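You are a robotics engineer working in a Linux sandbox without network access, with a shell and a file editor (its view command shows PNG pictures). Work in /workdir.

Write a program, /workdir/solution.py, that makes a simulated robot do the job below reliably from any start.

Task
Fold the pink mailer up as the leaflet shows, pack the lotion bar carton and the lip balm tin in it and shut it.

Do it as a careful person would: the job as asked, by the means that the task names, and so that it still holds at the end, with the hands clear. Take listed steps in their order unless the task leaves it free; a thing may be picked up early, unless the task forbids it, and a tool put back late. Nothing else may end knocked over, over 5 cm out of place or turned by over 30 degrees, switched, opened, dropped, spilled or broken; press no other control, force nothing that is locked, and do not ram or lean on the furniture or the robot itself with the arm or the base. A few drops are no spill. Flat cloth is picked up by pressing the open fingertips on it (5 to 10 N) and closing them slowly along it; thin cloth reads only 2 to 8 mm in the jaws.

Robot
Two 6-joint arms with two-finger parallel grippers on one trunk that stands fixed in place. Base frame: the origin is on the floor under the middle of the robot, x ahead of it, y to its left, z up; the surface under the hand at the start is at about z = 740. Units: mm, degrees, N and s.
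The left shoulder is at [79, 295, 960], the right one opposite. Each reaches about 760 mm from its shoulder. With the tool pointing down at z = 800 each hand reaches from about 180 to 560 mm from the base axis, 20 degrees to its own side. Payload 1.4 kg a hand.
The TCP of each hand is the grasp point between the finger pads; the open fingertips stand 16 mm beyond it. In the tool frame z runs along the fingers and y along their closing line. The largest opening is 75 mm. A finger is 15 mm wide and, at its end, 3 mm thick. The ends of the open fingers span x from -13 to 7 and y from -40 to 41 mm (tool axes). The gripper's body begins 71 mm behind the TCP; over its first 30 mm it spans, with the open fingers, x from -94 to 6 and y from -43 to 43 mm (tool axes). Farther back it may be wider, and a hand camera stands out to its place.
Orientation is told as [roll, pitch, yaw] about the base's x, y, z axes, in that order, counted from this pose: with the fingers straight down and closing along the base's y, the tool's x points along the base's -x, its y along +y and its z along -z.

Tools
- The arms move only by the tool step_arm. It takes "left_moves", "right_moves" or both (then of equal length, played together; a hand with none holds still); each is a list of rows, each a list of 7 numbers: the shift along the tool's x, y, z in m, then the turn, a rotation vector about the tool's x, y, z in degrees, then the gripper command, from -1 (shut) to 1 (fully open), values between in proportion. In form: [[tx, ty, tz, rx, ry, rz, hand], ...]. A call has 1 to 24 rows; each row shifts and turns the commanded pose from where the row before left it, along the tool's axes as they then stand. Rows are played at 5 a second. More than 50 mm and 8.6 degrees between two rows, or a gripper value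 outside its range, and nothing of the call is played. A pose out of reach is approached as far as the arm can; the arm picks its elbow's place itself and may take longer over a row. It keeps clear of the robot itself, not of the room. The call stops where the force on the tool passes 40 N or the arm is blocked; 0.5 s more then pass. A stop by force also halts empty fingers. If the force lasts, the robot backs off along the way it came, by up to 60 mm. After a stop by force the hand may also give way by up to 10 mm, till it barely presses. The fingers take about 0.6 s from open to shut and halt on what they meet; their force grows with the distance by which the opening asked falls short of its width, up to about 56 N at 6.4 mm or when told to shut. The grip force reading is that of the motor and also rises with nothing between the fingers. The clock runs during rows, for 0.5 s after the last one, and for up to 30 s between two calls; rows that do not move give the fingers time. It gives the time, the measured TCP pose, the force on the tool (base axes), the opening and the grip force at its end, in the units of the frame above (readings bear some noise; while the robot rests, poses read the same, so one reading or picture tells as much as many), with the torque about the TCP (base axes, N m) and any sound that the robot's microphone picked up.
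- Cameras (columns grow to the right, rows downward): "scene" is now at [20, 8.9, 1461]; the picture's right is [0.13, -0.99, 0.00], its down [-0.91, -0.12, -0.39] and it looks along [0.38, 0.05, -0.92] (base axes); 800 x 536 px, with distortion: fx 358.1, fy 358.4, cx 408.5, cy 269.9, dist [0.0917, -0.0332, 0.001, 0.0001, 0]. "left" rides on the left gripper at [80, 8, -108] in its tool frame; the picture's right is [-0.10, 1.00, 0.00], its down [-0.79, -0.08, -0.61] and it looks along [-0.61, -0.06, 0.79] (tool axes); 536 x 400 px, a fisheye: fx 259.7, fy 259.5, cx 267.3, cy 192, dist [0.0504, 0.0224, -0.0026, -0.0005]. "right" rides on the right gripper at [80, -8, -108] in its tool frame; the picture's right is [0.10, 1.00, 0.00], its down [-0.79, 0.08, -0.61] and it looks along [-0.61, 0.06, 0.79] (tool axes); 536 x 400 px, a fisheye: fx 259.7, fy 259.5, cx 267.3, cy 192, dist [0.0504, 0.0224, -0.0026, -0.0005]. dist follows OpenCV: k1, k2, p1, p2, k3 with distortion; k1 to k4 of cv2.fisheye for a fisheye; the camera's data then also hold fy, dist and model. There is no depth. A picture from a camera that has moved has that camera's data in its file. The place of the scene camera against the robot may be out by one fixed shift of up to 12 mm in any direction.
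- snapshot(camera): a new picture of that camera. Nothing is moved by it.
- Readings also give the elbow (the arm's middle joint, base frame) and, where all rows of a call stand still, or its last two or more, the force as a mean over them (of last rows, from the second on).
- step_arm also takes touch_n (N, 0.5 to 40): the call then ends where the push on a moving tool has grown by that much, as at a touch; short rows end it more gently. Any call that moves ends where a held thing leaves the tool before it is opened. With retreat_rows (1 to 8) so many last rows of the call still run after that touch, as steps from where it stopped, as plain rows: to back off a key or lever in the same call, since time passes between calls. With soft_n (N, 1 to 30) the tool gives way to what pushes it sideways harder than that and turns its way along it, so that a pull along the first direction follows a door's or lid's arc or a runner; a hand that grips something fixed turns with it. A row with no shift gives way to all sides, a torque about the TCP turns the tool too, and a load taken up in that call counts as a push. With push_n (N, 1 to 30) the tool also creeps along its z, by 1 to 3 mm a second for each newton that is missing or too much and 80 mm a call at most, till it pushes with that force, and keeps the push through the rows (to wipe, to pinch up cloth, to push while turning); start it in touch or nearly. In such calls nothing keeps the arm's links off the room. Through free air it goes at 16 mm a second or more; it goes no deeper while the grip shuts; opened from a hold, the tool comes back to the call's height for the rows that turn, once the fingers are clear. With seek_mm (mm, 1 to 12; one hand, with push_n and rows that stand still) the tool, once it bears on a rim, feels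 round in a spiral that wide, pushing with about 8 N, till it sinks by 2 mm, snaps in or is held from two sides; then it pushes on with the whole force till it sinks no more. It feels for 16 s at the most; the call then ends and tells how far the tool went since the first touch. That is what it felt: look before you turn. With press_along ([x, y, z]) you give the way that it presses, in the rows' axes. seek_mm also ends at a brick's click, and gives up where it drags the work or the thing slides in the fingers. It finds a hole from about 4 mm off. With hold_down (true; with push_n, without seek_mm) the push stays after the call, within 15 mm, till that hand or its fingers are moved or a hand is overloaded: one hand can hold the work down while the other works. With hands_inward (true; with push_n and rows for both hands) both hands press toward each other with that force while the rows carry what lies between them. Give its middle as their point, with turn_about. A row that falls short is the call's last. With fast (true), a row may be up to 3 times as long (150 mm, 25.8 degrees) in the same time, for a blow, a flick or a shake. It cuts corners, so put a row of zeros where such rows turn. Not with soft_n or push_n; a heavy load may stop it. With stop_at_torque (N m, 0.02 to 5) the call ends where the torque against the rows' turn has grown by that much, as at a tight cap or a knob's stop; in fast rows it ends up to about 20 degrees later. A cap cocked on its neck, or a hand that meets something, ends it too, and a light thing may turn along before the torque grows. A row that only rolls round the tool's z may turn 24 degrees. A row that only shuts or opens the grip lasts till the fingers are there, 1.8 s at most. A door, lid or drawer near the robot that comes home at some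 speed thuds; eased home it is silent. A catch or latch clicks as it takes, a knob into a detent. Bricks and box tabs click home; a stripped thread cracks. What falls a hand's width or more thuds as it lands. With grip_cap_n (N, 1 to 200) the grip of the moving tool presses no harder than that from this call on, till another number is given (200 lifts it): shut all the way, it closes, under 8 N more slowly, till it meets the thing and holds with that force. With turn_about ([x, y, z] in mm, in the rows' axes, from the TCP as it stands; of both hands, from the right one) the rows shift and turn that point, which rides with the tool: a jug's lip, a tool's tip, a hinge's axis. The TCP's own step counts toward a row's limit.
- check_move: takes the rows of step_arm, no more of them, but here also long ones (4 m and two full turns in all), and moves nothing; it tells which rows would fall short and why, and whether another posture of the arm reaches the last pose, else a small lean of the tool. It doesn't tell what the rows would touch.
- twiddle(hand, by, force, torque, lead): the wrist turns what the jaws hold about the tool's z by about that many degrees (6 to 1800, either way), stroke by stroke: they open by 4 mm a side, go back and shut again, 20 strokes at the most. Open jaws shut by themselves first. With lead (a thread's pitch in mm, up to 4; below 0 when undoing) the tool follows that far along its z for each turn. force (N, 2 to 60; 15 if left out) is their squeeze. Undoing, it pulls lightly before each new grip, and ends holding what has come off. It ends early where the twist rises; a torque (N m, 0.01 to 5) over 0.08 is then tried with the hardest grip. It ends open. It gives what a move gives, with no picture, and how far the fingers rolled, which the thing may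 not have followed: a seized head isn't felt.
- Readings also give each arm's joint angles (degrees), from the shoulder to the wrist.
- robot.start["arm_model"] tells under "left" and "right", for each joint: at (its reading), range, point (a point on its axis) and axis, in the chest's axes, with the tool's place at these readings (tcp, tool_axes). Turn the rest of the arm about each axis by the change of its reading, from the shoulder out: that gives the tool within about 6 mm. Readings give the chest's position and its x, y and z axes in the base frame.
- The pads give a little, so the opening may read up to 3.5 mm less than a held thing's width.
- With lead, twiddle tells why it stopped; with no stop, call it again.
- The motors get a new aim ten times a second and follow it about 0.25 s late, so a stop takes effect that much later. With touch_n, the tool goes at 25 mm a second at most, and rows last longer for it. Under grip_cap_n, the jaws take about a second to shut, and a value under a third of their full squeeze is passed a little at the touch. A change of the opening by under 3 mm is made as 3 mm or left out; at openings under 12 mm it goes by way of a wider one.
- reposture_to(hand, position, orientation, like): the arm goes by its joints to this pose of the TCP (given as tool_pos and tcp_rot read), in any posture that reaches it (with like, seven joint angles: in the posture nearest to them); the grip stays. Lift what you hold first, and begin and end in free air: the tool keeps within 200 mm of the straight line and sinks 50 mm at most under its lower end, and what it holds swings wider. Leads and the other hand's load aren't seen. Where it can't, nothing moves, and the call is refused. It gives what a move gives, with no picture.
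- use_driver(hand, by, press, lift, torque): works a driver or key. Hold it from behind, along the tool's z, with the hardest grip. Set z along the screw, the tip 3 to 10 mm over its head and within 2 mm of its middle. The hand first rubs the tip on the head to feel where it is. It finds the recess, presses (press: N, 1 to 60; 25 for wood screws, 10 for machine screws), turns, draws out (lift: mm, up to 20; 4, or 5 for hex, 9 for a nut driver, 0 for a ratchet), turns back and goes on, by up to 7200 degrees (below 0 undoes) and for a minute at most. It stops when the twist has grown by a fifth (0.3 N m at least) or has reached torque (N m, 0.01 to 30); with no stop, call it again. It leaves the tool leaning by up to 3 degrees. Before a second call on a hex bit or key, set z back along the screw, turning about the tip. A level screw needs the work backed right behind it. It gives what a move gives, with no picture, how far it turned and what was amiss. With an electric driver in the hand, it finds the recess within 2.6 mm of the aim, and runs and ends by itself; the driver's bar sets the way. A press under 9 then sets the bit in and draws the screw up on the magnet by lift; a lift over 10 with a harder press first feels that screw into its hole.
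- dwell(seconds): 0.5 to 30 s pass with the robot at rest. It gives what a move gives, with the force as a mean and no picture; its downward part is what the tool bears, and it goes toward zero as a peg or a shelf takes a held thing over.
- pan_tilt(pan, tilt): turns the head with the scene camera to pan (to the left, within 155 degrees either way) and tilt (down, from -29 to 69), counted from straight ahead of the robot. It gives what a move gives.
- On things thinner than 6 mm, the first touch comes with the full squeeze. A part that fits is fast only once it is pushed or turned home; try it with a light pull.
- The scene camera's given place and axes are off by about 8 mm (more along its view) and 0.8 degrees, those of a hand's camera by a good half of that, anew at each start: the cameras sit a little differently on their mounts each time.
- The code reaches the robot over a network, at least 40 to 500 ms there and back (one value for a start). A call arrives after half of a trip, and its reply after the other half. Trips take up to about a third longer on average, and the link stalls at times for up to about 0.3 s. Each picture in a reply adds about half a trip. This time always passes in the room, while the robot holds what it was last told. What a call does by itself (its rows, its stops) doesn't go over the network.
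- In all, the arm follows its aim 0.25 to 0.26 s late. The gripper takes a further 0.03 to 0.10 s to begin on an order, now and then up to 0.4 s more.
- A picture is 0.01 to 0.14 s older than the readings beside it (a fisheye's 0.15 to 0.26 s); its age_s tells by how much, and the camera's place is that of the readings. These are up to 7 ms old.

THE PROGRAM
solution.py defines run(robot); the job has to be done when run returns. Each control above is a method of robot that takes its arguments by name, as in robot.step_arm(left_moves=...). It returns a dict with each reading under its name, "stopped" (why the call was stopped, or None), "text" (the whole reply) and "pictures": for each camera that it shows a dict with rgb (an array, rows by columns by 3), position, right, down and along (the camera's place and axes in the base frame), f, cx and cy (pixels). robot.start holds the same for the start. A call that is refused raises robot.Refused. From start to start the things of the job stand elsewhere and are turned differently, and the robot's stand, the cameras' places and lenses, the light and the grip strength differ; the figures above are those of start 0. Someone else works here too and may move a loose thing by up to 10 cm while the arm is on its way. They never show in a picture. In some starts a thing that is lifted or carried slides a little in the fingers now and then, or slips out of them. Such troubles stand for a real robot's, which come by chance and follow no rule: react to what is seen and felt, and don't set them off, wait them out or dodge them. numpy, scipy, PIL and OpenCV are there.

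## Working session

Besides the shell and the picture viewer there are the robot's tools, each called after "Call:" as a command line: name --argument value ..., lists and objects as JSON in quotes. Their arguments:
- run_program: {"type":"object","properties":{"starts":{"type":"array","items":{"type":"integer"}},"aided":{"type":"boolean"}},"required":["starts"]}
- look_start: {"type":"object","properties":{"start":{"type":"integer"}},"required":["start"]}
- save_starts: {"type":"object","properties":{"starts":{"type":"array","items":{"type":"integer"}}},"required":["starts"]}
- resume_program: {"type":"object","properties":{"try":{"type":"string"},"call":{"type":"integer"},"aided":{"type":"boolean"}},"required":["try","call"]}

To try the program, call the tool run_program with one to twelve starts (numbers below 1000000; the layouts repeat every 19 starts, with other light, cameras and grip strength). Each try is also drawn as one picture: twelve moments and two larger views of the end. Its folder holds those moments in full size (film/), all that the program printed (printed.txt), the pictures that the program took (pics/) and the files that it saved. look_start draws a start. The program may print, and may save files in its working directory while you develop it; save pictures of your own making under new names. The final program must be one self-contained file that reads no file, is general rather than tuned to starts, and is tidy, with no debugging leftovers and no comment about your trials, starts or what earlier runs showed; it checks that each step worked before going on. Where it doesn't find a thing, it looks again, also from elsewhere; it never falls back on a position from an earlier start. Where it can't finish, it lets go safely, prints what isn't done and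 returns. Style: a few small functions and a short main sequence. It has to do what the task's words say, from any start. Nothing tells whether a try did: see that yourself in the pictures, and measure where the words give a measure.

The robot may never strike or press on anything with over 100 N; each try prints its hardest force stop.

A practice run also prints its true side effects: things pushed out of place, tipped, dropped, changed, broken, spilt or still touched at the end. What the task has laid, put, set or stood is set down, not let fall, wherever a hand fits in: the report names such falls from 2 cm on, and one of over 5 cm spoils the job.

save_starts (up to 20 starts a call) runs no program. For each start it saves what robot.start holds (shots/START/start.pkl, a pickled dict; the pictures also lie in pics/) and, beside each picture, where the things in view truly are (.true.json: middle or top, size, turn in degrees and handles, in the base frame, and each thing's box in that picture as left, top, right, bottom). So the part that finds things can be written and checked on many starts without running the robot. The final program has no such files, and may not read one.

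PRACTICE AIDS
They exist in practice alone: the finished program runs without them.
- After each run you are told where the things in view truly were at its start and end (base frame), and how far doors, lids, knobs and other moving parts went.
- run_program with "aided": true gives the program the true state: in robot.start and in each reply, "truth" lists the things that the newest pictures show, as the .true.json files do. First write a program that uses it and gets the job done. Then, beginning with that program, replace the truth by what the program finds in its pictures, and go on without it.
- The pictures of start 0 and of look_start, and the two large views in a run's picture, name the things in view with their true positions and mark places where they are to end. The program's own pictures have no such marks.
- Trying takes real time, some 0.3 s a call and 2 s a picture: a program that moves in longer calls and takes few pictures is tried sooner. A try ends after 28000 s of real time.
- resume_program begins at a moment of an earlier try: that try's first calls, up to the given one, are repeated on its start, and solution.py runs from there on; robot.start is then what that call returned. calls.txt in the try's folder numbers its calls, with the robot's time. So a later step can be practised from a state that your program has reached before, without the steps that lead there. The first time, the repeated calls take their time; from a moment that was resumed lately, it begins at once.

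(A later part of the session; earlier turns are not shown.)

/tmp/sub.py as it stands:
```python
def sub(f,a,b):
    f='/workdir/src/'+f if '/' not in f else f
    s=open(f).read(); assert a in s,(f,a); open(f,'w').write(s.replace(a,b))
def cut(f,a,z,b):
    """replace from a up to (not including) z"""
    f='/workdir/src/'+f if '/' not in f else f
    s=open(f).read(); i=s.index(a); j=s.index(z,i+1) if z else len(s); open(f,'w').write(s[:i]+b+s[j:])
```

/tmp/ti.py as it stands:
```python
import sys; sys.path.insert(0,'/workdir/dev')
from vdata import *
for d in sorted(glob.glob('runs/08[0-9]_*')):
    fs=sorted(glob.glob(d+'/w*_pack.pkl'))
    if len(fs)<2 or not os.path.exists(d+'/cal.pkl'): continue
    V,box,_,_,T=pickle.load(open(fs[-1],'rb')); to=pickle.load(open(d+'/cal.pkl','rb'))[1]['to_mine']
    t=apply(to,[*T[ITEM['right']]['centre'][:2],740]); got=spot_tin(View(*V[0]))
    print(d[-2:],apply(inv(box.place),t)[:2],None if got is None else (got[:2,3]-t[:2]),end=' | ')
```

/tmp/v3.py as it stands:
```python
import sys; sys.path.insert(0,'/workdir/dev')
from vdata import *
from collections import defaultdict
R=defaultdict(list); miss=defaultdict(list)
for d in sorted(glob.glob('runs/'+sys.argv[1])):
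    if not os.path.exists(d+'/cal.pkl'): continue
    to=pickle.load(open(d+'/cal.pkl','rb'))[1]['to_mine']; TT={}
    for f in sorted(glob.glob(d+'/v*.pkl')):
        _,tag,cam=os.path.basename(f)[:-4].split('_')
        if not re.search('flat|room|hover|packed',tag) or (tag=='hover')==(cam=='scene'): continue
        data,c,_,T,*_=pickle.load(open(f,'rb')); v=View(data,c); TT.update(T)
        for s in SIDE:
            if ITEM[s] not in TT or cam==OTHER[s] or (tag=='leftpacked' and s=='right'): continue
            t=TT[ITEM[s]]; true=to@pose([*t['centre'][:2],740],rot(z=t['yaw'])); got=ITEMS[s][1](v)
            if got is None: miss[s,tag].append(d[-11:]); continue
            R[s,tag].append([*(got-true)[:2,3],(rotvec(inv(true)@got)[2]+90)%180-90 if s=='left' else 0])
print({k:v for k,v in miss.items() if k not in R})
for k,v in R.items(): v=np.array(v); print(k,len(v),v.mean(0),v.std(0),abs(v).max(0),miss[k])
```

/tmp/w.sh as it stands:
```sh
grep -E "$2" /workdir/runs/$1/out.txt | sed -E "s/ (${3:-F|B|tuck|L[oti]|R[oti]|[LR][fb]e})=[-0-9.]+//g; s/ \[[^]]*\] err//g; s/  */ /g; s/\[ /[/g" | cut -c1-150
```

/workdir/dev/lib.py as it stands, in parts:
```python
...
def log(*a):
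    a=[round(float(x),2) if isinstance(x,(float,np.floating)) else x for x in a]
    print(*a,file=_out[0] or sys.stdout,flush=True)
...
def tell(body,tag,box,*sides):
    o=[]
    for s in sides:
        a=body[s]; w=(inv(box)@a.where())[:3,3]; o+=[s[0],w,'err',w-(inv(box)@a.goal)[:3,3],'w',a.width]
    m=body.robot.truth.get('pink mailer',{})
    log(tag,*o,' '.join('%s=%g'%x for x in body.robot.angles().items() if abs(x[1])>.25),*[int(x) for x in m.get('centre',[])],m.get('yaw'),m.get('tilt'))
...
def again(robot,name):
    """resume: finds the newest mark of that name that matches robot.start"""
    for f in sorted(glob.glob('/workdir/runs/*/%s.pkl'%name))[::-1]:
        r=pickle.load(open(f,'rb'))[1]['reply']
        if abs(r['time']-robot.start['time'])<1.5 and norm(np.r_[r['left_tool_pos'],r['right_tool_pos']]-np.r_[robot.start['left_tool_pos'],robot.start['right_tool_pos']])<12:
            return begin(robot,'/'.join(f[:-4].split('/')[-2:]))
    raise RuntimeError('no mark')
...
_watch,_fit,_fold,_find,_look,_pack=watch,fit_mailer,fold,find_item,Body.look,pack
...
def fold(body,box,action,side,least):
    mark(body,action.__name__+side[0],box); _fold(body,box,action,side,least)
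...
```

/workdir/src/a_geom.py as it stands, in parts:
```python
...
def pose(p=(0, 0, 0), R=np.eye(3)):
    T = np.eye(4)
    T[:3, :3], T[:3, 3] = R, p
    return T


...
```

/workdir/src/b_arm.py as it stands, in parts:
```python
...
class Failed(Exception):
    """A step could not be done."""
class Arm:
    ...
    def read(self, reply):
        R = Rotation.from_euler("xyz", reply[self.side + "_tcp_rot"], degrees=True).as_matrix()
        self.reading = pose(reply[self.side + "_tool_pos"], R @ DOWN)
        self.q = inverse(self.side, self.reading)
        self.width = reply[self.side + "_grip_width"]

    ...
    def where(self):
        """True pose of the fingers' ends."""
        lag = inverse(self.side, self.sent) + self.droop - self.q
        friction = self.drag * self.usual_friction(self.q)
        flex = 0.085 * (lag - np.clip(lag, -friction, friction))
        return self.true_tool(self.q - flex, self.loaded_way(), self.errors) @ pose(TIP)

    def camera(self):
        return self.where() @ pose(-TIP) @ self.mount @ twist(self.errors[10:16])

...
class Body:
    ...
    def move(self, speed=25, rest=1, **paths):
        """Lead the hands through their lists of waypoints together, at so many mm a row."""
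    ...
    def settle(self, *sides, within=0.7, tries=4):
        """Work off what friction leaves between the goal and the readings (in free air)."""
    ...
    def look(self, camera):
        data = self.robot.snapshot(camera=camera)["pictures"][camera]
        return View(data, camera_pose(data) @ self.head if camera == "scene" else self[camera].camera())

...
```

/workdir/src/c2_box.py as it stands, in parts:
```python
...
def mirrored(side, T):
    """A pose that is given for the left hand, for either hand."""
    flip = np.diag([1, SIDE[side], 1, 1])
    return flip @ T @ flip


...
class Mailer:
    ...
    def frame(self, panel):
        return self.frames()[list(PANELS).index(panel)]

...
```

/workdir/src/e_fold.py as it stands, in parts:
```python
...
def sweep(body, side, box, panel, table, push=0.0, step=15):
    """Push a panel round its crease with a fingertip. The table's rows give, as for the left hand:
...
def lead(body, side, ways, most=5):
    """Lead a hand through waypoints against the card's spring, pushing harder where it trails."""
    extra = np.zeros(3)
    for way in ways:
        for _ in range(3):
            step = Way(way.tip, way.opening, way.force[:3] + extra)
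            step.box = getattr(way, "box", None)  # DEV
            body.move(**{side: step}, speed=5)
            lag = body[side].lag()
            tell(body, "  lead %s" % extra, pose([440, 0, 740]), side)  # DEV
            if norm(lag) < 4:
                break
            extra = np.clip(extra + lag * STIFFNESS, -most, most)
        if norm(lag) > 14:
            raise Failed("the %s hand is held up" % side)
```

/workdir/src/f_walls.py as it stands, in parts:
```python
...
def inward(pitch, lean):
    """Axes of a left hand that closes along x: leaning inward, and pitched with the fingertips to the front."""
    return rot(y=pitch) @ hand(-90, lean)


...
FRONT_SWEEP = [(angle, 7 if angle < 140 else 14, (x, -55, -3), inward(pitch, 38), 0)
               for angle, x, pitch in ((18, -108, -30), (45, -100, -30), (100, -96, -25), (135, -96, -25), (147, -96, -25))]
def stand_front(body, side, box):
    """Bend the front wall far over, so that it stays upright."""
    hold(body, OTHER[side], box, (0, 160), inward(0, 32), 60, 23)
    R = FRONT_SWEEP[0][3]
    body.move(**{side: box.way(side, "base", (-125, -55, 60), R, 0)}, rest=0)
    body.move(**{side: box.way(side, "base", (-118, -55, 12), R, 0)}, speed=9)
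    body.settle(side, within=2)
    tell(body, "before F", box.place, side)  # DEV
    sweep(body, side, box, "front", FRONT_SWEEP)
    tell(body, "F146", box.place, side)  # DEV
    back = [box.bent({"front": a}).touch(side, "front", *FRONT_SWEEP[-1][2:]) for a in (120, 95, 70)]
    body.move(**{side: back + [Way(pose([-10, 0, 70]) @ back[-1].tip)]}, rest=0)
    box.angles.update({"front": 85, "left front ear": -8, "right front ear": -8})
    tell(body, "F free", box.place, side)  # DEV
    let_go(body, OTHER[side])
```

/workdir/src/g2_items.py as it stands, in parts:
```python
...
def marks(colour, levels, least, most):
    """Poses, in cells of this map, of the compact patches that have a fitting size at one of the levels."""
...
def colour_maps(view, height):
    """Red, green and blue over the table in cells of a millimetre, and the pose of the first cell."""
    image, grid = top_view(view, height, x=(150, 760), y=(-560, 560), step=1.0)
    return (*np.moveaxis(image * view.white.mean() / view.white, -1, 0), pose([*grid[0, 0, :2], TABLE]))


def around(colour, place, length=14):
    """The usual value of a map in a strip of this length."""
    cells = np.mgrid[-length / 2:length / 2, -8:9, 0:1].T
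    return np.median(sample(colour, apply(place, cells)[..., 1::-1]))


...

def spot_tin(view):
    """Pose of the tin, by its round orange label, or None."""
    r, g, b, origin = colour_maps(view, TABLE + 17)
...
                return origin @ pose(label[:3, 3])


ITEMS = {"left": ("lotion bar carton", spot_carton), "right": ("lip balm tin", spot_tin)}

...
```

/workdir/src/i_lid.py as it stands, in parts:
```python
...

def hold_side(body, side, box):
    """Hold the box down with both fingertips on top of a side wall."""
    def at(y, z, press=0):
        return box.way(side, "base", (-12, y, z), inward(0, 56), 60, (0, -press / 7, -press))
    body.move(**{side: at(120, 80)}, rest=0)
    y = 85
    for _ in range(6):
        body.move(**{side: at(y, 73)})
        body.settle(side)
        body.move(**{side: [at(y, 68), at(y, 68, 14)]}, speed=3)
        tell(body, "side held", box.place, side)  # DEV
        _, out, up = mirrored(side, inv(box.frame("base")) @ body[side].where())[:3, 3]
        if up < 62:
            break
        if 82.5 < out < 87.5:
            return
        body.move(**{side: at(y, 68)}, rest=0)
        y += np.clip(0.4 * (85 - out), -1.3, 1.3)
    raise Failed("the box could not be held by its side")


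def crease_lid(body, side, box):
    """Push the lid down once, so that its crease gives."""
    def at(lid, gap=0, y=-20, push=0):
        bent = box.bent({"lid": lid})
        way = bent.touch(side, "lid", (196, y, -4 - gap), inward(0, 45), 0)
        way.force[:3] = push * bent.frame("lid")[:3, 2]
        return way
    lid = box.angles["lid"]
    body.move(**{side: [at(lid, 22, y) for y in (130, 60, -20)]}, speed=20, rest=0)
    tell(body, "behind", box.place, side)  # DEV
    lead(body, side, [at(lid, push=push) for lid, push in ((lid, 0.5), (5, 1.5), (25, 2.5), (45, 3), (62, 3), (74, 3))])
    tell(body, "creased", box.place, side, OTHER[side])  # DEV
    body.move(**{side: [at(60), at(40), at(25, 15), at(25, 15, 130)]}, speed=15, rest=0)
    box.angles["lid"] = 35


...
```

View /tmp/a.png

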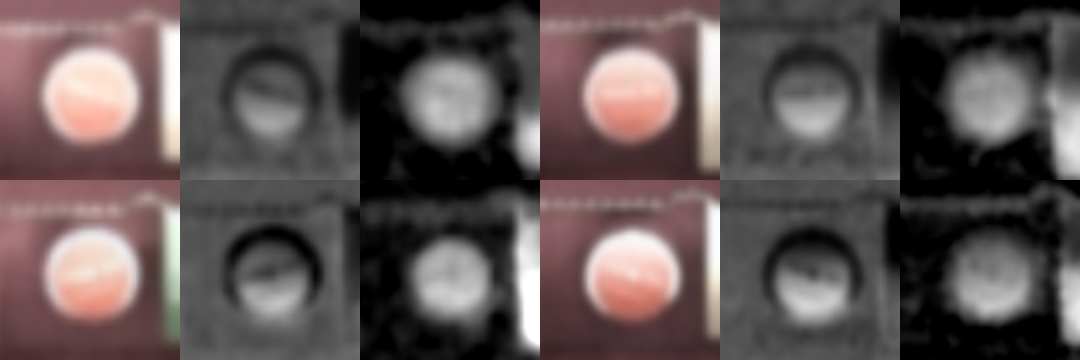

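```bash
cd /workdir; python3 - <<'E'
exec(open('/tmp/sub.py').read())
cut('g2_items.py','def spot_tin','ITEMS =','''def spot_tin(view):
    """Pose of the tin, by its round orange label, or None."""
    r, g, b, origin = colour_maps(view, TABLE + 17)
    red, yellow = (r - g) / (r + 25), (g - b) / (r + 25)
    for colour, levels in ((red + 2 * yellow, np.arange(0.14, 0.55, 0.035)), (yellow, (0.03, 0.02, 0.04, 0.01))):
        for label in marks(colour, levels, (33, 36), (46, 50)):
            if around(yellow, label) > 0.015 and around(red, label) > 0.1:
                return origin @ pose(label[:3, 3])


''')
E
python3 /tmp/ti.py | tr '|' '\n' | grep -E "39|42|52|55|None"; python3 /tmp/v3.py '07[5-9]*' | grep "('right"; bash /tmp/w.sh 084_start51 'side held|PRINT|MARK close_lid|WATCH.*(lid|flaps)' | tail -32;  bash /tmp/w.sh 084_start40 'side held|PRINT|MARK close_lid'; grep -h STOP runs/08*/out.txt | cut -c1-200 | sort | uniq -c | sort -rn | head -8
```

```text
 39 [  6.7 -26.8] [ 3.5 -0.4] 
 42 [  4.7 -27. ] [4.6 0.4] 
 52 [  4.6 -28.6] [ 5.2 -0. ] 
 55 [  5.1 -29.5] [5.9 0.8] 
('right', 'flat') 38 [ 0.5 -0.   0. ] [1.1 0.6 0. ] [2.4 1.2 0. ] []
('right', 'room') 38 [ 0.5 -0.1  0. ] [1.2 0.5 0. ] [2.5 1.5 0. ] []
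('right', 'rightpacked') 7 [3.8 0.2 0. ] [4.1 1.7 0. ] [9.  4.2 0. ] []
('right', 'hover') 6 [ 1.4 -2.4  0. ] [1.2 1.2 0. ] [3.2 4.5 0. ] []
WATCH 63 fetch-lid 0.1 0.0 0.1 q0.80 0s
WATCH 75 fetch-lid 0.4 0.2 0.2 B10-0 q0.86 1s
WATCH 229 close-side 0.7 -0.9 0.3 B88+0 lid-12+1 q0.87 2s
WATCH 266 close-side 0.1 -0.3 0.6 lid-13+4 Li86+3 q0.88 1s
WATCH 366 fold-flaps 0.3 1.0 -0.3 lid-11+4 Li86+3 q0.95 1s
WATCH 395 fold-flaps 1.0 -0.0 -0.1 lid-13+3 q0.94 1s
WATCH 410 after-fold-flaps 0.4 -0.0 -0.2 tuck67-3 Li86+3 Lw99+5 Rw103+4 q0.94 5s
MARK close_lidr call 410 t 714.2
side held l [0.9 -2.2 0.6] w 59.2 lid=-15.8 Lw=99 Rw=103.5 416 11 741 -95.0 0
PRINT Trouble: the right hand is held up
WATCH 441 after-close-lid 0.0 0.1 0.2 lid26+2 tuck67-3 Lt94-5 Li84+6 Lw99+6 Rw103+9 q0.97 2s
side held l [2.6 -2.1 1. ] w 59.2 lid=26.2 Lw=99 Rw=103.3 411 12 741 -96.0 0
PRINT Trouble: the right hand is held up
WATCH 473 after-close-lid -0.1 -0.1 0.0 lid28+3 tuck67-4 Lt94-5 Li84+6 Lw99+7 Rw103+12 q0.97 2s
side held l [-0.3 -4.5 0.2] w 59.2 lid=28.9 Lw=104.7 Rw=103.2 414 13 741 -97.0 0
side held l [-0.4 -5.4 0.2] w 59.2 lid=28.8 Lw=104.8 Rw=103.2 414 13 741 -97.0 0
side held l [1.3 2.1 -0.2] w 59.4 lid=28.8 Lw=99 Rw=103.2 413 14 741 -97.0 0
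side held l [-0.9 -5.5 0.3] w 59.2 lid=28.8 Lw=105 Rw=103.2 413 14 741 -97.0 0
side held l [2.5 2.6 -0.4] w 59.4 lid=28.8 Lw=99 Rw=103.2 413 14 741 -97.0 0
side held l [-0.9 0.9 1.2] w 59.2 lid=28.8 Lw=99 Rw=103.2 413 14 741 -97.0 0
WATCH 517 close-lid 0.4 -0.6 0.0 lid28+3 tuck67-4 Lt94-4 Li85+5 Lw99+8 Rw103+11 q0.94 2s
WATCH 543 after-close-lid -0.7 -0.2 0.0 lid91-3 Lt94-4 Li85+5 Lw98+8 Rw103+11 q0.98 2s
MARK close_lidr call 439 t 763.4
side held l [-0.9 -5.2 -0.6] w 59.3 lid=-16.5 Lw=99.1 Rw=103.5 402 -11 742 -94.0 0
side held l [-1.7 -6. -0.7] w 59.3 lid=-16.5 Lw=99.1 Rw=103.5 402 -11 741 -94.0 0
side held l [1.4 1. -0.8] w 59.3 lid=-16.5 Lw=99.1 Rw=103.5 402 -11 741 -94.0 0
side held l [-1.5 -5.9 -0.5] w 59.3 lid=-16.5 Lw=99.1 Rw=103.5 402 -11 741 -94.0 0
side held l [-2.9 -7.5 -0.4] w 59.3 lid=-16.5 Lw=99.1 Rw=103.4 401 -10 741 -95.0 0
side held l [0.3 1. -0.9] w 59.3 lid=-16.5 Lw=99.1 Rw=103.4 401 -11 741 -95.0 0
PRINT Trouble: the box could not be held by its side
side held l [-2.5 -5. -0.5] w 59.3 lid=-16.6 Lw=99 Rw=103.4 402 -11 742 -95.0 0
side held l [-0.3 1.2 0.4] w 59.0 lid=-16.6 Lw=99 Rw=103.4 402 -11 741 -95.0 0
     21   STOP stopped in row 5 (right hand): the held thing left the tool; the commanded pose is now the measured one
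     20   STOP stopped in row 5 (left hand): the held thing left the tool; the commanded pose is now the measured one
      9   STOP stopped in row 4 (right hand): the held thing left the tool; the commanded pose is now the measured one
      6   STOP stopped in row 4 (left hand): the held thing left the tool; the commanded pose is now the measured one
      2   STOP stopped in row 3 (right hand): the held thing left the tool; the commanded pose is now the measured one
      1   STOP stopped in row 7 (right hand): the force on the tool passed its limit at 40 N (the readings are from after the stop); the commanded pose is now the measured one
      1   STOP stopped in row 4 (right hand): the force on the tool passed its limit at 40 N (the readings are from after the stop); the commanded pose is now the measured one
      1   STOP stopped in row 3 (right hand): the force on the tool passed its limit at 40 N (the readings are from after the stop); the commanded pose is now the measured one
```

```bash
cd /workdir; cat > solution.py <<'E'
import sys; sys.path.insert(0,'/workdir/dev')
from lib import *
import lib
@quiet
def run(robot):
    body,box=again(robot,'close_lidr'); side='left'; arm=body[side]
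    def at(y, z, press=0, k=0):
        return box.way(side, "base", (-12, y, z), inward(0, 56), 60, (0, -k, -press))
    P=lambda T: (inv(box.frame("base")) @ T)[:3, 3]
    for st,k1,k2,y in ((0,0,1,85),(0,0,2,85),(0,.5,2,85),(1,0,1,85),(1,0,2,85),(0,0,2,83),(0,0,2,87)):
        body.move(**{side: [at(105, 78),at(y,73)]}, speed=10)
        if st: body.settle(side)
        a=P(arm.where())
        body.move(**{side: [at(y, 68), at(y, 68, 7,k1), at(y, 68, 14,k2)]}, speed=3,rest=2)
        V=[body.look('scene'),body.look(side),body.look('right')]
        b=lib._fit(V,box,()); T=V[1].camera@inv(V[1].given)@arm.where()
        log('HS',st,k1,k2,y,a,P(arm.where()),'seen',(inv(b.frame('base'))@arm.where())[:3,3],(inv(b.frame('base'))@T)[:3,3])
        pickle.dump(([(v.data,v.camera) for v in V],b,arm.where(),T,arm.width),open('hs%d.pkl'%body.robot.n,'wb'))
        body.move(**{side: [at(y, 68),at(y,76)]}, rest=0)
E
```

```text
(no output)
```

Call:
resume_program --try "084_start51" --call 410 --aided true

```text
start 51: the program ran to its end; ended at 790 s after 51 calls; force stops 0; side effects: none; picture: runs/085_start51/film.png
truly, at the start (base frame, mm): pink mailer middle [354.0, 34.0, 741.0], turned -98.0 degrees; lotion bar carton middle [469.0, 363.0, 749.0], turned -80.0 degrees; pink mailer inside top [358.0, 34.0, 743.0], turned -98.0 degrees; lip balm tin middle [492.0, -287.0, 748.0], turned -94.0 degrees; pink mailer right wall top middle [332.0, -117.0, 741.0], turned to -0.0 degrees (shut 90.0, open 0.0); pink mailer right outer wall middle [337.0, -84.0, 741.0], turned to -0.0 degrees (shut 90.0, open 0.0); pink mailer right inner wall middle [328.0, -150.0, 741.0], turned to -0.0 degrees (shut 90.0, open 0.0); pink mailer right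 front ear middle [259.0, -61.0, 741.0], turned to -0.0 degrees (shut 90.0, open 0.0); pink mailer right back ear middle [419.0, -84.0, 741.0], turned to 0.0 degrees (shut 90.0, open 0.0); pink mailer front wall middle [273.0, 46.0, 741.0], turned to 0.0 degrees (shut 90.0, open 0.0); pink mailer back wall middle [436.0, 22.0, 741.0], turned to -0.0 degrees (shut 90.0, open 0.0); pink mailer right lid wing middle [501.0, -87.0, 741.0], turned to 0.0 degrees (shut 90.0, open 0.0); pink mailer lid middle [515.0, 11.0, 741.0], turned to -0.0 degrees (shut 90.0, open 0.0); pink mailer left front ear middle [290.0, 152.0, 741.0], turned to -0.0 degrees (shut 90.0, open 0.0); pink mailer left outer wall middle [371.0, 152.0, 741.0], turned to -0.0 degrees (shut 90.0, open 0.0); pink mailer left back ear middle [449.0, 129.0, 741.0], turned to 0.0 degrees (shut 90.0, open 0.0)
truly, at the end (base frame, mm): pink mailer middle [419.0, 4.0, 741.0], turned -96.0 degrees; lotion bar carton middle [425.0, 34.0, 752.0], turned -6.0 degrees; lip balm tin middle [416.0, -24.0, 751.0], turned -100.0 degrees; pink mailer left wall top middle [428.0, 89.0, 802.0], turned to 91.4 degrees (shut 90.0, open 0.0); pink mailer left outer wall middle [428.0, 92.0, 772.0], turned to 89.5 degrees (shut 90.0, open 0.0); pink mailer left inner wall middle [427.0, 85.0, 773.0], turned to 87.9 degrees (shut 90.0, open 0.0); pink mailer left lid wing middle [470.0, 72.0, 857.0], turned to 98.9 degrees (shut 90.0, open 0.0); pink mailer front wall middle [367.0, 10.0, 772.0], turned to 89.5 degrees (shut 90.0, open 0.0); pink mailer lid middle [483.0, -3.0, 851.0], turned to -15.8 degrees (shut 90.0, open 0.0); pink mailer tuck flap middle [475.0, -2.0, 915.0], turned to 67.8 degrees (shut 90.0, open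 0.0); pink mailer right lid wing middle [454.0, -72.0, 856.0], turned to 103.4 degrees (shut 90.0, open 0.0); pink mailer right wall top middle [409.0, -81.0, 802.0], turned to 90.9 degrees (shut 90.0, open 0.0); pink mailer right outer wall middle [409.0, -84.0, 772.0], turned to 89.5 degrees (shut 90.0, open 0.0); mailer leaflet middle [788.0, 75.0, 873.0], turned -88.0 degrees
truly, parts that move: pink mailer right wall top turns from 90 (shut) to 0 (open) degrees: -0 at the start, -0.5 to 98.7 on the way, 90.9 at the end; pink mailer right outer wall turns from 90 (shut) to 0 (open) degrees: -0 at the start, -0.2 to 90.4 on the way, 89.5 at the end; pink mailer right inner wall turns from 90 (shut) to 0 (open) degrees: -0 at the start, -0 to 108.4 on the way, 88.4 at the end; pink mailer right front ear turns from 90 (shut) to 0 (open) degrees: -0 at the start, -22.5 to 171 on the way, 89.4 at the end; pink mailer right back ear turns from 90 (shut) to 0 (open) degrees: 0 at the start, -41.9 to 172 on the way, 89.4 at the end; pink mailer front wall turns from 90 (shut) to 0 (open) degrees: 0 at the start, 0 to 146.9 on the way, 89.5 at the end; pink mailer back wall turns from 90 (shut) to 0 (open) degrees: -0 at the start, -0 to 152.4 on the way, 90.3 at the end; pink mailer right lid wing turns from 90 (shut) to 0 (open) degrees: 0 at the start, 0 to 172 on the way, 103.4 at the end
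```

Call:
resume_program --try "084_start40" --call 439 --aided true

```text
start 40: the program ran to its end; ended at 832 s after 47 calls; force stops 0; side effects: none; picture: runs/086_start40/film.png
truly, at the start (base frame, mm): pink mailer middle [314.0, 91.0, 741.0], turned -97.0 degrees; lotion bar carton middle [415.0, 339.0, 749.0], turned -85.0 degrees; pink mailer inside top [318.0, 90.0, 743.0], turned -97.0 degrees; lip balm tin middle [441.0, -291.0, 748.0], turned -63.0 degrees; pink mailer left inner wall middle [336.0, 275.0, 741.0], turned to -0.0 degrees (shut 90.0, open 0.0); pink mailer left wall top middle [332.0, 243.0, 741.0], turned to -0.0 degrees (shut 90.0, open 0.0); pink mailer left front ear middle [247.0, 207.0, 741.0], turned to -0.0 degrees (shut 90.0, open 0.0); pink mailer left outer wall middle [328.0, 209.0, 741.0], turned to -0.0 degrees (shut 90.0, open 0.0); pink mailer right inner wall middle [292.0, -94.0, 741.0], turned to -0.0 degrees (shut 90.0, open 0.0)
truly, at the end (base frame, mm): pink mailer middle [405.0, -20.0, 741.0], turned -95.0 degrees; lotion bar carton middle [410.0, 11.0, 752.0], turned 175.0 degrees; lip balm tin middle [402.0, -50.0, 751.0], turned -70.0 degrees; pink mailer left wall top middle [413.0, 64.0, 803.0], turned to 89.9 degrees (shut 90.0, open 0.0); pink mailer left outer wall middle [413.0, 68.0, 772.0], turned to 89.5 degrees (shut 90.0, open 0.0); pink mailer left inner wall middle [413.0, 61.0, 773.0], turned to 89.5 degrees (shut 90.0, open 0.0); pink mailer left front ear middle [384.0, 67.0, 771.0], turned to 89.4 degrees (shut 90.0, open 0.0); pink mailer left lid wing middle [455.0, 49.0, 857.0], turned to 99.1 degrees (shut 90.0, open 0.0); pink mailer front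 wall middle [353.0, -15.0, 772.0], turned to 89.5 degrees (shut 90.0, open 0.0); pink mailer lid middle [469.0, -26.0, 851.0], turned to -16.6 degrees (shut 90.0, open 0.0); pink mailer back wall middle [456.0, -25.0, 772.0], turned to 90.6 degrees (shut 90.0, open 0.0); pink mailer tuck flap middle [461.0, -26.0, 914.0], turned to 69.1 degrees (shut 90.0, open 0.0); pink mailer right lid wing middle [442.0, -96.0, 857.0], turned to 103.4 degrees (shut 90.0, open 0.0); pink mailer right wall top middle [397.0, -105.0, 803.0], turned to 90.1 degrees (shut 90.0, open 0.0); pink mailer right outer wall middle [397.0, -109.0, 772.0], turned to 89.5 degrees (shut 90.0, open 0.0); mailer leaflet middle [751.0, 27.0, 873.0], turned -85.0 degrees
truly, parts that move: pink mailer left inner wall turns from 90 (shut) to 0 (open) degrees: -0 at the start, -0 to 109.2 on the way, 89.5 at the end; pink mailer left wall top turns from 90 (shut) to 0 (open) degrees: -0 at the start, -0 to 99.6 on the way, 89.9 at the end; pink mailer left front ear turns from 90 (shut) to 0 (open) degrees: -0 at the start, -18.4 to 171.9 on the way, 89.4 at the end; pink mailer left outer wall turns from 90 (shut) to 0 (open) degrees: -0 at the start, -0 to 90.4 on the way, 89.5 at the end; pink mailer right inner wall turns from 90 (shut) to 0 (open) degrees: -0 at the start, -0 to 104.1 on the way, 89.2 at the end; pink mailer left back ear turns from 90 (shut) to 0 (open) degrees: 0 at the start, -45.7 to 172 on the way, 90 at the end; pink mailer left lid wing turns from 90 (shut) to 0 (open) degrees: 0 at the start, 0 to 172 on the way, 99.1 at the end; pink mailer front wall turns from 90 (shut) to 0 (open) degrees: 0 at the start, 0 to 145.1 on the way, 89.5 at the end
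```

```bash
cd /workdir; cat runs/085*/out.txt runs/086*/out.txt | sed 's/  */ /g'
```

```text
HS 0 0 1 85 [-10.9 88.5 72.9] [-9.1 88.3 68. ] seen [-9.3 88.7 68. ] [-8.7 88.1 66.4]
HS 0 0 2 85 [-11.8 88.2 72.8] [-10.1 87.6 67.8] seen [-9.9 88.6 67.8] [-9.4 87.8 66.2]
HS 0 0.5 2 85 [-10.8 87.8 74.1] [-15.4 100. 46. ] seen [-15.3 101.4 46. ] [-15.1 100.7 44.8]
HS 1 0 1 85 [-10.7 84. 75.1] [-38.8 110.2 18. ] seen [-43.5 113.7 18. ] [-42.7 112.6 18.4]
HS 1 0 2 85 [-11.5 84. 74.1] [-36.1 108. 22.5] seen [-41.6 112.5 22.5] [-41.1 110.6 22.4]
HS 0 0 2 83 [-12.3 86.7 73.2] [-35.5 107.1 21.3] seen [-40.9 111.6 21.3] [-40. 110.7 21.4]
HS 0 0 2 87 [-12.6 89.1 72.9] [-37.1 110.6 21. ] seen [-44.5 115.5 21. ] [-43.7 114.2 21. ]
HS 0 0 1 85 [-12.4 85.4 73.2] [-11.3 86.5 68.7] seen [-11.6 86.7 68.7] [-12.4 86.5 67.2]
HS 0 0 2 85 [-12.2 85.8 73.3] [-9.3 87.3 67.4] seen [-9.8 88. 67.4] [-10.3 87.8 66.2]
HS 0 0.5 2 85 [-12.6 84. 74.7] [-9.4 86.7 67.1] seen [-9.5 88.3 67.1] [-10.1 87.9 66.2]
HS 1 0 1 85 [-12.1 84.9 75. ] [-35.4 113.1 18.4] seen [-36.3 114.8 18.4] [-34.8 115.1 18.4]
HS 1 0 2 85 [-12.2 85.3 73.3] [-32.7 109.4 21.8] seen [-34.5 112.3 21.8] [-33.3 112.6 21.6]
HS 0 0 2 83 [-12.1 83.2 73.3] [-32.1 107.2 21.4] seen [-38. 111.6 21.4] [-36.7 111.7 21.2]
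HS 0 0 2 87 [-12.9 87.8 72.5] [-31.7 110.6 20.9] seen [-38.5 116.7 20.9] [-37.2 116.6 20.8]
```

```bash
cd /workdir; sed -n '/MARK close_lidr/,$p' runs/084_start51/out.txt | sed -E "s/ (F|B|tuck|L[oti]|R[oti]|[LR][fb]e)=[-0-9.]+//g; s/  */ /g; s/\[ /[/g" | cut -c1-140 | head -34
```

```text
MARK close_lidr call 410 t 714.2
side held l [-11.1 82.8 70.1] err [0.9 -2.2 0.6] w 59.2 lid=-15.8 Lw=99 Rw=103.5 416 11 741 -95.0 0
behind r [99.2 20.9 138.7] err [0. 0.9 2. ] w 0.0 lid=-15.8 Lw=99 Rw=103.5 416 11 741 -95.0 0
 lead [0. 0. 0.] r [49.7 12.9 140.5] err [0.7 -0.9 -1.7] w 0.0 lid=-10.5 Lw=99 Rw=103.5 416 11 741 -95.0 0
 lead [0. 0. 0.] r [20.8 14.9 142.8] err [-2.4 -0.9 -3.1] w 0.0 lid=4.3 Lw=99 Rw=103.5 416 11 741 -95.0 0
 lead [0.2 0.1 0.6] r [20.6 15.4 145. ] err [-2.6 -0.4 -0.9] w 0.0 lid=3.7 Lw=99 Rw=103.5 416 11 741 -95.0 0
 lead [0.2 0.1 0.6] r [14.8 15.3 147.2] err [19.9 -2.7 6.6] w 0.0 lid=7 Lw=99.5 Rw=103.5 415 11 742 -95.0 0
 lead [-1.6 0.4 -0.6] r [-13.4 17.9 136. ] err [-8.2 -0. -4.5] w 0.0 lid=26.5 Lw=104.1 Rw=103.4 415 11 742 -95.0 0
 lead [-0.8 0.4 0.2] r [-13.7 17.8 136. ] err [-8.5 -0.2 -4.6] w 0.0 lid=26.6 Lw=104.1 Rw=103.4 415 11 742 -95.0 0
 lead [-0.1 0.5 1. ] r [-26.9 19.1 127.6] err [3.1 -0.9 1.8] w 0.0 lid=38 Lw=108.5 Rw=103.4 415 11 742 -95.0 0
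 lead [-0.1 0.5 1. ] r [-38.6 20.5 116.2] err [7.5 -0.6 9.1] w 0.0 lid=50.1 Lw=119.5 Rw=103.3 415 11 742 -95.0 0
 lead [-0.7 0.5 -0.6] r [-38.2 21.1 116.3] err [7.8 -0.1 9.2] w 0.0 lid=50.3 Lw=119.4 Rw=103.3 415 11 742 -95.0 0
 lead [-1.4 0.5 -2.3] r [-38.2 21.4 115.7] err [7.8 0.3 8.6] w 0.0 lid=50.6 Lw=119.4 Rw=103.3 415 11 742 -95.0 0
 lead [-2.2 0.5 -3.8] r [-33.6 25. 111.4] err [20.1 3.3 19.9] w 0.0 lid=51.5 Lw=120.2 Rw=103.3 415 11 742 -95.0 0
 lead [-4. 0.1 -5. ] r [-33.9 25.5 111.5] err [19.8 3.7 20.1] w 0.0 lid=52.3 Lw=121.2 Rw=103.3 415 11 742 -95.0 0
 lead [-5. -0.3 -5. ] r [-33.8 25.8 111.8] err [19.9 4.1 20.3] w 0.0 lid=52.4 Lw=121.2 Rw=103.3 415 11 742 -95.0 0
PRINT Trouble: the right hand is held up
WATCH 441 after-close-lid 0.0 0.1 0.2 lid26+2 tuck67-3 Lt94-5 Li84+6 Lw99+6 Rw103+9 q0.97 2s
side held l [-9.4 82.9 70.5] err [2.6 -2.1 1. ] w 59.2 lid=26.2 Lw=99 Rw=103.3 411 12 741 -96.0 0
behind r [39.3 21.8 152. ] err [0.6 1.8 3.3] w 0.0 lid=26.2 Lw=99.8 Rw=103.3 411 12 741 -96.0 0
 lead [0. 0. 0.] r [-16.8 16.8 136. ] err [-2.4 -2.2 -2.7] w 0.0 lid=28 Lw=100.4 Rw=103.3 411 12 741 -96.0 0
 lead [0.2 0.3 0.5] r [-16.8 17. 136. ] err [-2.5 -2. -2.7] w 0.0 lid=28 Lw=100.6 Rw=103.3 411 12 741 -96.0 0
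 lead [0.4 0.5 1. ] r [-12.3 20.8 139.5] err [2.1 1.8 0.8] w 0.0 lid=28 Lw=100.7 Rw=103.3 411 12 741 -96.0 0
 lead [0.4 0.5 1. ] r [10.6 22.9 151. ] err [-7.8 7.1 5. ] w 0.0 lid=28 Lw=104.2 Rw=103.3 411 12 741 -96.0 0
 lead [1.1 -0.4 0.1] r [14.1 17.8 148.8] err [-4.3 2. 2.8] w 0.0 lid=28 Lw=104.2 Rw=103.3 411 12 741 -96.0 0
 lead [1.5 -0.6 -0.4] r [14.3 16.1 145.7] err [-4.1 0.3 -0.2] w 0.0 lid=28 Lw=104.2 Rw=103.3 411 12 741 -96.0 0
 lead [1.9 -0.6 -0.4] r [-14.7 11.6 130. ] err [-4.8 -7. -10.6] w 0.0 lid=28.6 Lw=104.5 Rw=103.3 411 12 741 -96.0 0
 lead [2.3 0.2 1.5] r [-8.9 18.5 140. ] err [1. -0. -0.6] w 0.0 lid=28.6 Lw=104.5 Rw=103.3 411 12 741 -96.0 0
 lead [2.3 0.2 1.5] r [-26.9 20.5 128.2] err [7.8 -0.4 2.4] w 0.0 lid=36.9 Lw=108.1 Rw=103.3 411 12 741 -96.0 0
 lead [1.6 0.3 1.1] r [-27.5 20.8 127.5] err [7.1 -0.1 1.8] w 0.0 lid=37.3 Lw=108.5 Rw=103.3 411 12 741 -96.0 0
 lead [1. 0.3 0.7] r [-31.3 21.1 125.3] err [3.4 0.2 -0.5] w 0.0 lid=40 Lw=110.6 Rw=103.3 411 12 741 -96.0 0
 lead [1. 0.3 0.7] r [-39.4 23.1 116.2] err [11.2 0.6 9.1] w 0.0 lid=48.9 Lw=119.3 Rw=103.3 411 12 741 -96.0 0
 lead [-0. 0.2 -0.9] r [-39. 23.3 116.2] err [11.7 0.9 9.2] w 0.0 lid=49.2 Lw=119.3 Rw=103.3 411 12 741 -96.0 0
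 lead [-1.1 0.1 -2.5] r [-39.3 23.7 115.9] err [11.4 1.2 8.8] w 0.0 lid=49.6 Lw=119.5 Rw=103.3 411 12 741 -96.0 0
```

```bash
cd /workdir; grep -hE "^(side held|creased|tucked|down r.* l )" runs/084_start*/out.txt | sed -E 's/^([a-z]+).* l (\[[^]]*\]) err.*/\1 \2/; s/ +/ /g; s/\[ /[/' | tr '\n' ' ' | sed -E 's/(down \[[^]]*\]) /\1\n/g; s/side|creased|tucked/&/g' | cut -c1-400; ls runs/084_start51/film; 
```

```text
side [-14.8 84.7 66.4] creased [-15.1 85.1 66.4] tucked [-13. 85.7 66.5] down [-13.1 85.7 66.5]
side [-12.9 79.8 68.9] side [-13.7 80.3 68.8] side [-10.6 88.6 68.7] side [-13.5 80.4 69. ] side [-14.9 80.1 69.1] side [-11.7 89.9 68.6] side [-14.5 80. 69. ] side [-12.3 87.5 69.9] creased [-12.1 87.4 69.9] tucked [-10. 86.7 69.9] down [-10.1 86.6 69.7]
side [-11.7 85.2 69.9] creased [-11.4 85. 69.7] tucked [-8.3 84.6 69.2] down [-8.1 84.6 69. ]
side [-14.1 84.4 69.6] creased [-14.7 83.9 69.2] tucked [-12.3 84.4 69.2] down [-12.2 84.3 69.1]
side [-12.5 86.9 67.2] creased [-12.3 87. 67.3] tucked [-10. 87.4 67.3] down [-10. 87.4 67.2]
side [-10.4 85.9 67.7] creased [-10.5 86. 67.7] tucked [-8.5 86.1 67.6] down [-8.6 86.1 67.6]
side [-13.7 77.5 69.4] side [-9.9 87. 69.2] creased [-9.7 86.7 69.1] tucked [-6.6 87. 69.1] down [-6.7 87. 69.2]
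side [-13.4 81.8 68.5] side [-15. 83.4 67.2] creased [-15.4 84. 67.3] tucked [-13.4 85.6 67.3] down [-13.3 85.8 67.2]
side [-11.1 82.8 70.1] side [-9.4 82.9 70.5] side [-12.3 80.5 69.7] side [-12.4 80.9 69.7] side [-10.7 89.7 69.3] side [-12.9 80.8 69.8] side [-9.5 90.2 69.1] side [-12.9 87.2 70.7] tucked [-11.4 87.1 70.5] down [-11.3 87. 70.5]
side [-13.4 84.2 69.4] creased [-13.6 83.9 69.3] tucked [-11.1 85. 69. ] down [-10.9 84.8 69. ]
side [-16.3 84.7 67.9] creased [-16.2 84.6 67.9] tucked [-13.9 85.5 67.8] down [-13.3 85.7 67.2]
side [-12.2 83.8 69.3] creased [-12.2 83.9 69.3] tucked [-10. 84.5 69.2] down [-9.8 84.7 69.1]
00_0s.png
01_65s.png
02_92s.png
03_167s.png
04_293s.png
05_426s.png
06_515s.png
07_580s.png
08_664s.png
09_806s.png
10_857s.png
11_912s.png
```

```bash
cd /workdir; python3 - <<'E'
exec(open('/tmp/sub.py').read())
cut('i_lid.py','def hold_side','def crease_lid','''def hold_side(body, side, box):
    """Hold the box down with both fingertips on top of a side wall, clear of the lid's wing."""
    def at(y, z, press=0, inwards=0):
        return box.way(side, "base", (-12, y, z), inward(0, 56), 60, (0, -inwards, -press))
    body.move(**{side: at(120, 80)}, rest=0)
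    y = 83.5
    for _ in range(6):
        body.move(**{side: [at(105, 78), at(y, 73)]}, speed=10)
        body.move(**{side: [at(y, 68), at(y, 68, 7), at(y, 68, 14, 2)]}, speed=3, rest=2)
        tell(body, "side held", box.place, side)  # DEV
        _, out, up = mirrored(side, inv(box.frame("base")) @ body[side].where())[:3, 3]
        if up < 62:
            break
        if 84 < out < 88:
            return
        body.move(**{side: [at(y, 68), at(y, 76)]}, rest=0)
        y += np.clip(0.8 * (86 - out), -3, 2)
    raise Failed("the box could not be held by its side")


''')
sub('i_lid.py','''    lead(body, side, [at(lid, push=push) for lid, push in ((lid, 0.5), (5, 1.5), (25, 2.5), (45, 3), (62, 3), (74, 3))])
''','''    stages = [(angle, push) for angle, push in ((lid, 0.5), (5, 1.5), (25, 2.5), (45, 3), (62, 3), (74, 3)) if angle >= lid]
    lead(body, side, [at(angle, push=push) for angle, push in stages])
''')
sub('e_fold.py','pose([440, 0, 740]), side)  # DEV','pose([440, 0, 740]), side, OTHER[side])  # DEV')
sub('f_walls.py','sweep(body, side, box, "front", FRONT_SWEEP)','sweep(body, side, box, "front", FRONT_SWEEP, push=2)')
E
grep -h -i "block" runs/08*/out.txt | cut -c1-220; grep -B7 -A3 -i "STOP.*block" runs/084_start49/out.txt | sed -E "s/ (lid|tuck|L[otiw]|R[otiw]|[LR][fb]e)=[-0-9.]+//g; s/  */ /g; s/\[ /[/g" | cut -c1-120
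cat > solution.py <<'E'
import sys; sys.path.insert(0,'/workdir/dev')
from lib import *
@quiet
def run(robot):
    body,box=again(robot,'close_lidr')
    fold(body, box, close_lid, "right", {"lid": 78}); log('DONE')
E
```

```text
  STOP stopped in row 2 (left hand): the arm was blocked (hand on something outside); the commanded pose is now the measured one
PRINT Trouble: a move ended early: stopped in row 2 (left hand): the arm was blocked (hand on something outside); the commanded pose is now the measured one
carried r [53.5 -49.2 131.7] err [-2.2 1.9 1.9] w 2.0 B=94.3 420 -9 742 -91.0 0
WATCH 131 after-raise-back 0.7 -0.8 -0.1 q0.93 2s
MARK stand_frontl call 131 t 224.2
before F l [-119.6 -55.5 13.5] err [-1.6 -0.5 0. ] w 0.0 F=21.7 B=86.6 420 -9 742 -91.0 0
 sweep 33 18 f 0.0 l [-110.9 -54.3 -18.1] err [-7.3 0.7 -15.1] w 0.0 F=22.1 B=86.6 420 -9 742 -91.0 0
 sweep 33 19 f 2.9 l [-111. -53.1 -13.7] err [-7.4 1.9 -10.7] w 0.0 F=26.5 B=86.6 420 -9 742 -91.0 0
 sweep 34 25 f 4.9 l [-110.7 -52.4 -10. ] err [-7.6 2.6 -7. ] w 0.0 F=31.7 B=86.6 420 -9 742 -91.0 0
 STOP stopped in row 2 (left hand): the arm was blocked (hand on something outside); the commanded pose is now the measu
PRINT Trouble: a move ended early: stopped in row 2 (left hand): the arm was blocked (hand on something outside); the co
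WATCH 150 after-stand-front 0.4 -0.4 -0.1 q0.95 2s
before F l [-117.8 -55.5 12.1] err [0.2 -0.5 -1.4] w 0.0 F=23.5 B=84.9 435 -9 742 -95.0 0
 sweep 33 20 f 0.0 l [-107.7 -53.1 -12.6] err [-4.2 1.9 -9.6] w 0.0 F=25.8 B=84.8 435 -9 742 -95.0 0
```

Call:
resume_program --try "084_start51" --call 410 --aided true

```text
start 51: the program ran to its end; ended at 847 s after 80 calls; force stops 0; side effects: none; picture: runs/087_start51/film.png
truly, at the start (base frame, mm): pink mailer middle [354.0, 34.0, 741.0], turned -98.0 degrees; lotion bar carton middle [469.0, 363.0, 749.0], turned -80.0 degrees; pink mailer inside top [358.0, 34.0, 743.0], turned -98.0 degrees; lip balm tin middle [492.0, -287.0, 748.0], turned -94.0 degrees; pink mailer right wall top middle [332.0, -117.0, 741.0], turned to -0.0 degrees (shut 90.0, open 0.0); pink mailer right outer wall middle [337.0, -84.0, 741.0], turned to -0.0 degrees (shut 90.0, open 0.0); pink mailer right inner wall middle [328.0, -150.0, 741.0], turned to -0.0 degrees (shut 90.0, open 0.0); pink mailer right front ear middle [259.0, -61.0, 741.0], turned to -0.0 degrees (shut 90.0, open 0.0); pink mailer right back ear middle [419.0, -84.0, 741.0], turned to 0.0 degrees (shut 90.0, open 0.0); pink mailer front wall middle [273.0, 46.0, 741.0], turned to 0.0 degrees (shut 90.0, open 0.0); pink mailer back wall middle [436.0, 22.0, 741.0], turned to -0.0 degrees (shut 90.0, open 0.0); pink mailer right lid wing middle [501.0, -87.0, 741.0], turned to 0.0 degrees (shut 90.0, open 0.0); pink mailer lid middle [515.0, 11.0, 741.0], turned to -0.0 degrees (shut 90.0, open 0.0); pink mailer left front ear middle [290.0, 152.0, 741.0], turned to -0.0 degrees (shut 90.0, open 0.0); pink mailer left outer wall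 middle [371.0, 152.0, 741.0], turned to -0.0 degrees (shut 90.0, open 0.0); pink mailer left back ear middle [449.0, 129.0, 741.0], turned to 0.0 degrees (shut 90.0, open 0.0)
truly, at the end (base frame, mm): pink mailer left wall top middle [423.0, 99.0, 802.0], turned to 93.9 degrees (shut 90.0, open 0.0); pink mailer right wall top middle [414.0, -71.0, 802.0], turned to 90.9 degrees (shut 90.0, open 0.0); pink mailer left outer wall middle [423.0, 102.0, 772.0], turned to 89.6 degrees (shut 90.0, open 0.0); pink mailer left inner wall middle [423.0, 95.0, 772.0], turned to 85.4 degrees (shut 90.0, open 0.0); pink mailer left lid wing middle [424.0, 87.0, 778.0], turned to 98.8 degrees (shut 90.0, open 0.0); pink mailer right outer wall middle [414.0, -75.0, 772.0], turned to 89.5 degrees (shut 90.0, open 0.0); pink mailer right inner wall middle [414.0, -68.0, 773.0], turned to 88.4 degrees (shut 90.0, open 0.0); pink mailer lid middle [419.0, 14.0, 800.0], turned to 91.5 degrees (shut 90.0, open 0.0); pink mailer front wall middle [366.0, 16.0, 772.0], turned to 89.2 degrees (shut 90.0, open 0.0); mailer leaflet middle [788.0, 75.0, 873.0], turned -88.0 degrees
truly, parts that move: pink mailer right wall top turns from 90 (shut) to 0 (open) degrees: -0 at the start, -0 to 90.9 on the way, 90.9 at the end; pink mailer right outer wall turns from 90 (shut) to 0 (open) degrees: -0 at the start, -0 to 89.6 on the way, 89.5 at the end; pink mailer right inner wall turns from 90 (shut) to 0 (open) degrees: -0 at the start, -0 to 88.4 on the way, 88.4 at the end; pink mailer right front ear turns from 90 (shut) to 0 (open) degrees: -0 at the start, -0 to 89.4 on the way, 89.4 at the end; pink mailer right back ear turns from 90 (shut) to 0 (open) degrees: 0 at the start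, 0 to 0 on the way, 0 at the end; pink mailer front wall turns from 90 (shut) to 0 (open) degrees: 0 at the start, 0 to 89.5 on the way, 89.2 at the end; pink mailer back wall turns from 90 (shut) to 0 (open) degrees: -0 at the start, -0 to 91.3 on the way, 91.2 at the end; pink mailer right lid wing turns from 90 (shut) to 0 (open) degrees: 0 at the start, 0 to 103.6 on the way, 103.3 at the end
Trouble: the box could not be held by its side
```

```bash
cd /workdir; cat runs/087*/out.txt | sed -E "s/ (F|B|tuck|L[oti]|R[otiw]|[LR][fb]e)=[-0-9.]+//g; s/err \[[^]]*\] w [0-9.]+//g; s/  */ /g; s/\[ /[/g" | cut -c1-140 | head -40
```

```text
MARK close_lidr call 410 t 714.2
side held l [-11.2 81. 69.7] lid=-15.8 Lw=99 416 12 742 -95.0 0
side held l [-8.9 89.7 69.2] lid=-15.8 Lw=98.9 416 13 741 -95.0 0
side held l [-11.1 82. 69.7] lid=-15.8 Lw=98.9 415 14 742 -95.0 0
side held l [-11.3 83.5 69.7] lid=-15.8 Lw=98.9 415 15 742 -94.0 0
side held l [-12.2 83.7 69.5] lid=-15.8 Lw=98.9 415 15 741 -94.0 0
side held l [-10.6 89.9 70.8] lid=-15.8 Lw=98.9 415 15 741 -94.0 0
PRINT Trouble: the box could not be held by its side
WATCH 437 after-close-lid 0.6 -0.3 -0.2 lid-15+3 Lt94-4 Li85+5 Lw98+5 Rw103+5 q0.94 2s
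side held l [-12. 80.5 69.6] lid=-15.8 Lw=98.8 415 15 741 -94.0 0
side held l [-12. 87.1 70.6] lid=-15.8 Lw=98.8 415 15 741 -94.0 0
behind r [97.7 23.3 140.1] lid=-15.8 Lw=98.8 415 15 741 -94.0 0
 lead [0. 0. 0.] r [50.2 17.2 141.2] l [-37.4 91.2 70.5] lid=-11.4 Lw=98.8 415 15 741 -94.0 0
 lead [0. 0. 0.] r [17.8 18.8 142.4] l [-37.4 91.2 70.5] lid=6.1 Lw=98.8 415 15 741 -94.0 0
 lead [0.4 0.2 0.6] r [18.4 19.8 144.4] l [-37.4 91.2 70.5] lid=5.3 Lw=98.8 415 15 741 -94.0 0
 lead [0.7 0.2 0.9] r [18.5 19.8 144.6] l [-37.4 91.2 70.5] lid=5.2 Lw=98.8 415 15 741 -94.0 0
 lead [0.7 0.2 0.9] r [-6. 21.7 141.9] l [-37.4 91.2 70.5] lid=19.6 Lw=98.8 415 15 741 -94.0 0
 lead [0.7 0.2 0.9] r [-27. 23.2 129.8] l [-37.5 91.2 70.6] lid=36.9 Lw=98.8 415 15 741 -94.0 0
 lead [0.4 0.2 0.2] r [-27.7 23.1 129.9] l [-37.5 91.2 70.6] lid=37.4 Lw=98.8 415 15 741 -94.0 0
 lead [0.1 0.3 -0.6] r [-28.1 23.6 129.3] l [-37.5 91.2 70.6] lid=38.1 Lw=98.8 415 15 741 -94.0 0
 lead [-0.2 0.3 -1.2] r [-60.7 17. 95.6] l [-37.4 91.2 70.5] lid=69.7 Lw=98.8 415 15 741 -94.0 0
 lead [1.1 1.2 0.9] r [-52.9 21.8 99.8] l [-37.4 91.2 70.5] lid=65.7 Lw=98.8 415 15 741 -94.0 0
 lead [1.6 1.5 2.2] r [-45.6 27.7 108.4] l [-37.4 91.2 70.5] lid=58 Lw=98.8 415 15 741 -94.0 0
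 lead [1.6 1.5 2.2] r [-42.9 33.2 105.1] l [-37.4 91.1 70.6] lid=58.8 Lw=98.8 415 15 741 -94.0 0
 lead [0.5 0.5 -0.3] r [-50. 26.9 92.2] l [-37.3 91.1 70.6] lid=69.9 Lw=98.8 415 15 741 -94.0 0
 lead [0.1 0.3 -0.4] r [-54.3 23.6 88.4] l [-37.3 91.1 70.6] lid=73.8 Lw=98.8 415 15 741 -94.0 0
creased r [-24.5 18.6 88.4] l [-11.9 87. 70.6] lid=73.8 Lw=98.8 415 15 741 -94.0 0
WATCH 462 close-lid -0.4 -0.4 0.2 lid40+0 tuck67-1 Lt94-4 Li85+5 Lw98+5 Rw103+5 q0.95 1s
astride r [-11.7 19.9 137.8] lid=40.1 Lw=98.8 415 15 741 -94.0 0
 lead [0. 0. 0.] r [-44. 23.6 128.9] l [-37.3 91. 70.5] lid=40.1 Lw=98.8 415 15 741 -94.0 0
 lead [0. 0. 0.] r [-50.8 20.1 116.5] l [-37.4 91. 70.5] lid=47.5 Lw=98.8 415 15 741 -94.0 0
 lead [0.7 0.5 0.6] r [-48.7 20.4 117.1] l [-37.2 91. 70.4] lid=46.7 Lw=98.8 415 15 741 -94.0 0
 lead [1.1 1. 1.1] r [-45.1 22.2 121. ] l [-37.2 91. 70.4] lid=44.9 Lw=98.8 415 15 741 -94.0 0
 lead [1.1 1. 1.1] r [-43. 21.1 114.6] l [-37. 90.9 70.3] lid=48.2 Lw=98.8 416 15 741 -94.0 0
 lead [1.1 1. 1.1] r [-54.4 21.3 95.9] l [-37. 90.9 70.3] lid=62.7 Lw=98.8 416 15 741 -93.0 0
 lead [1.6 1.3 1.7] r [-52.5 20.9 97.8] l [-36.8 90.8 70.2] lid=61.7 Lw=98.8 416 15 741 -93.0 0
 lead [1.9 1.8 2.1] r [-50.8 22.7 99.6] l [-36.8 90.7 70.2] lid=60 Lw=98.8 416 15 742 -93.0 0
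 lead [1.9 1.8 2.1] r [-50.7 27.2 93.4] l [-35.4 91. 70. ] lid=61.5 Lw=98.8 418 14 741 -93.0 0
 lead [1.6 1.5 0.6] r [-51.5 27.6 90.8] l [-35.4 91. 70. ] lid=63.4 Lw=98.8 418 14 741 -93.0 0
 lead [1.3 1.2 -0.3] r [-52.5 27.6 89.8] l [-35.3 91. 70. ] lid=63.6 Lw=98.8 418 14 741 -93.0 0
```

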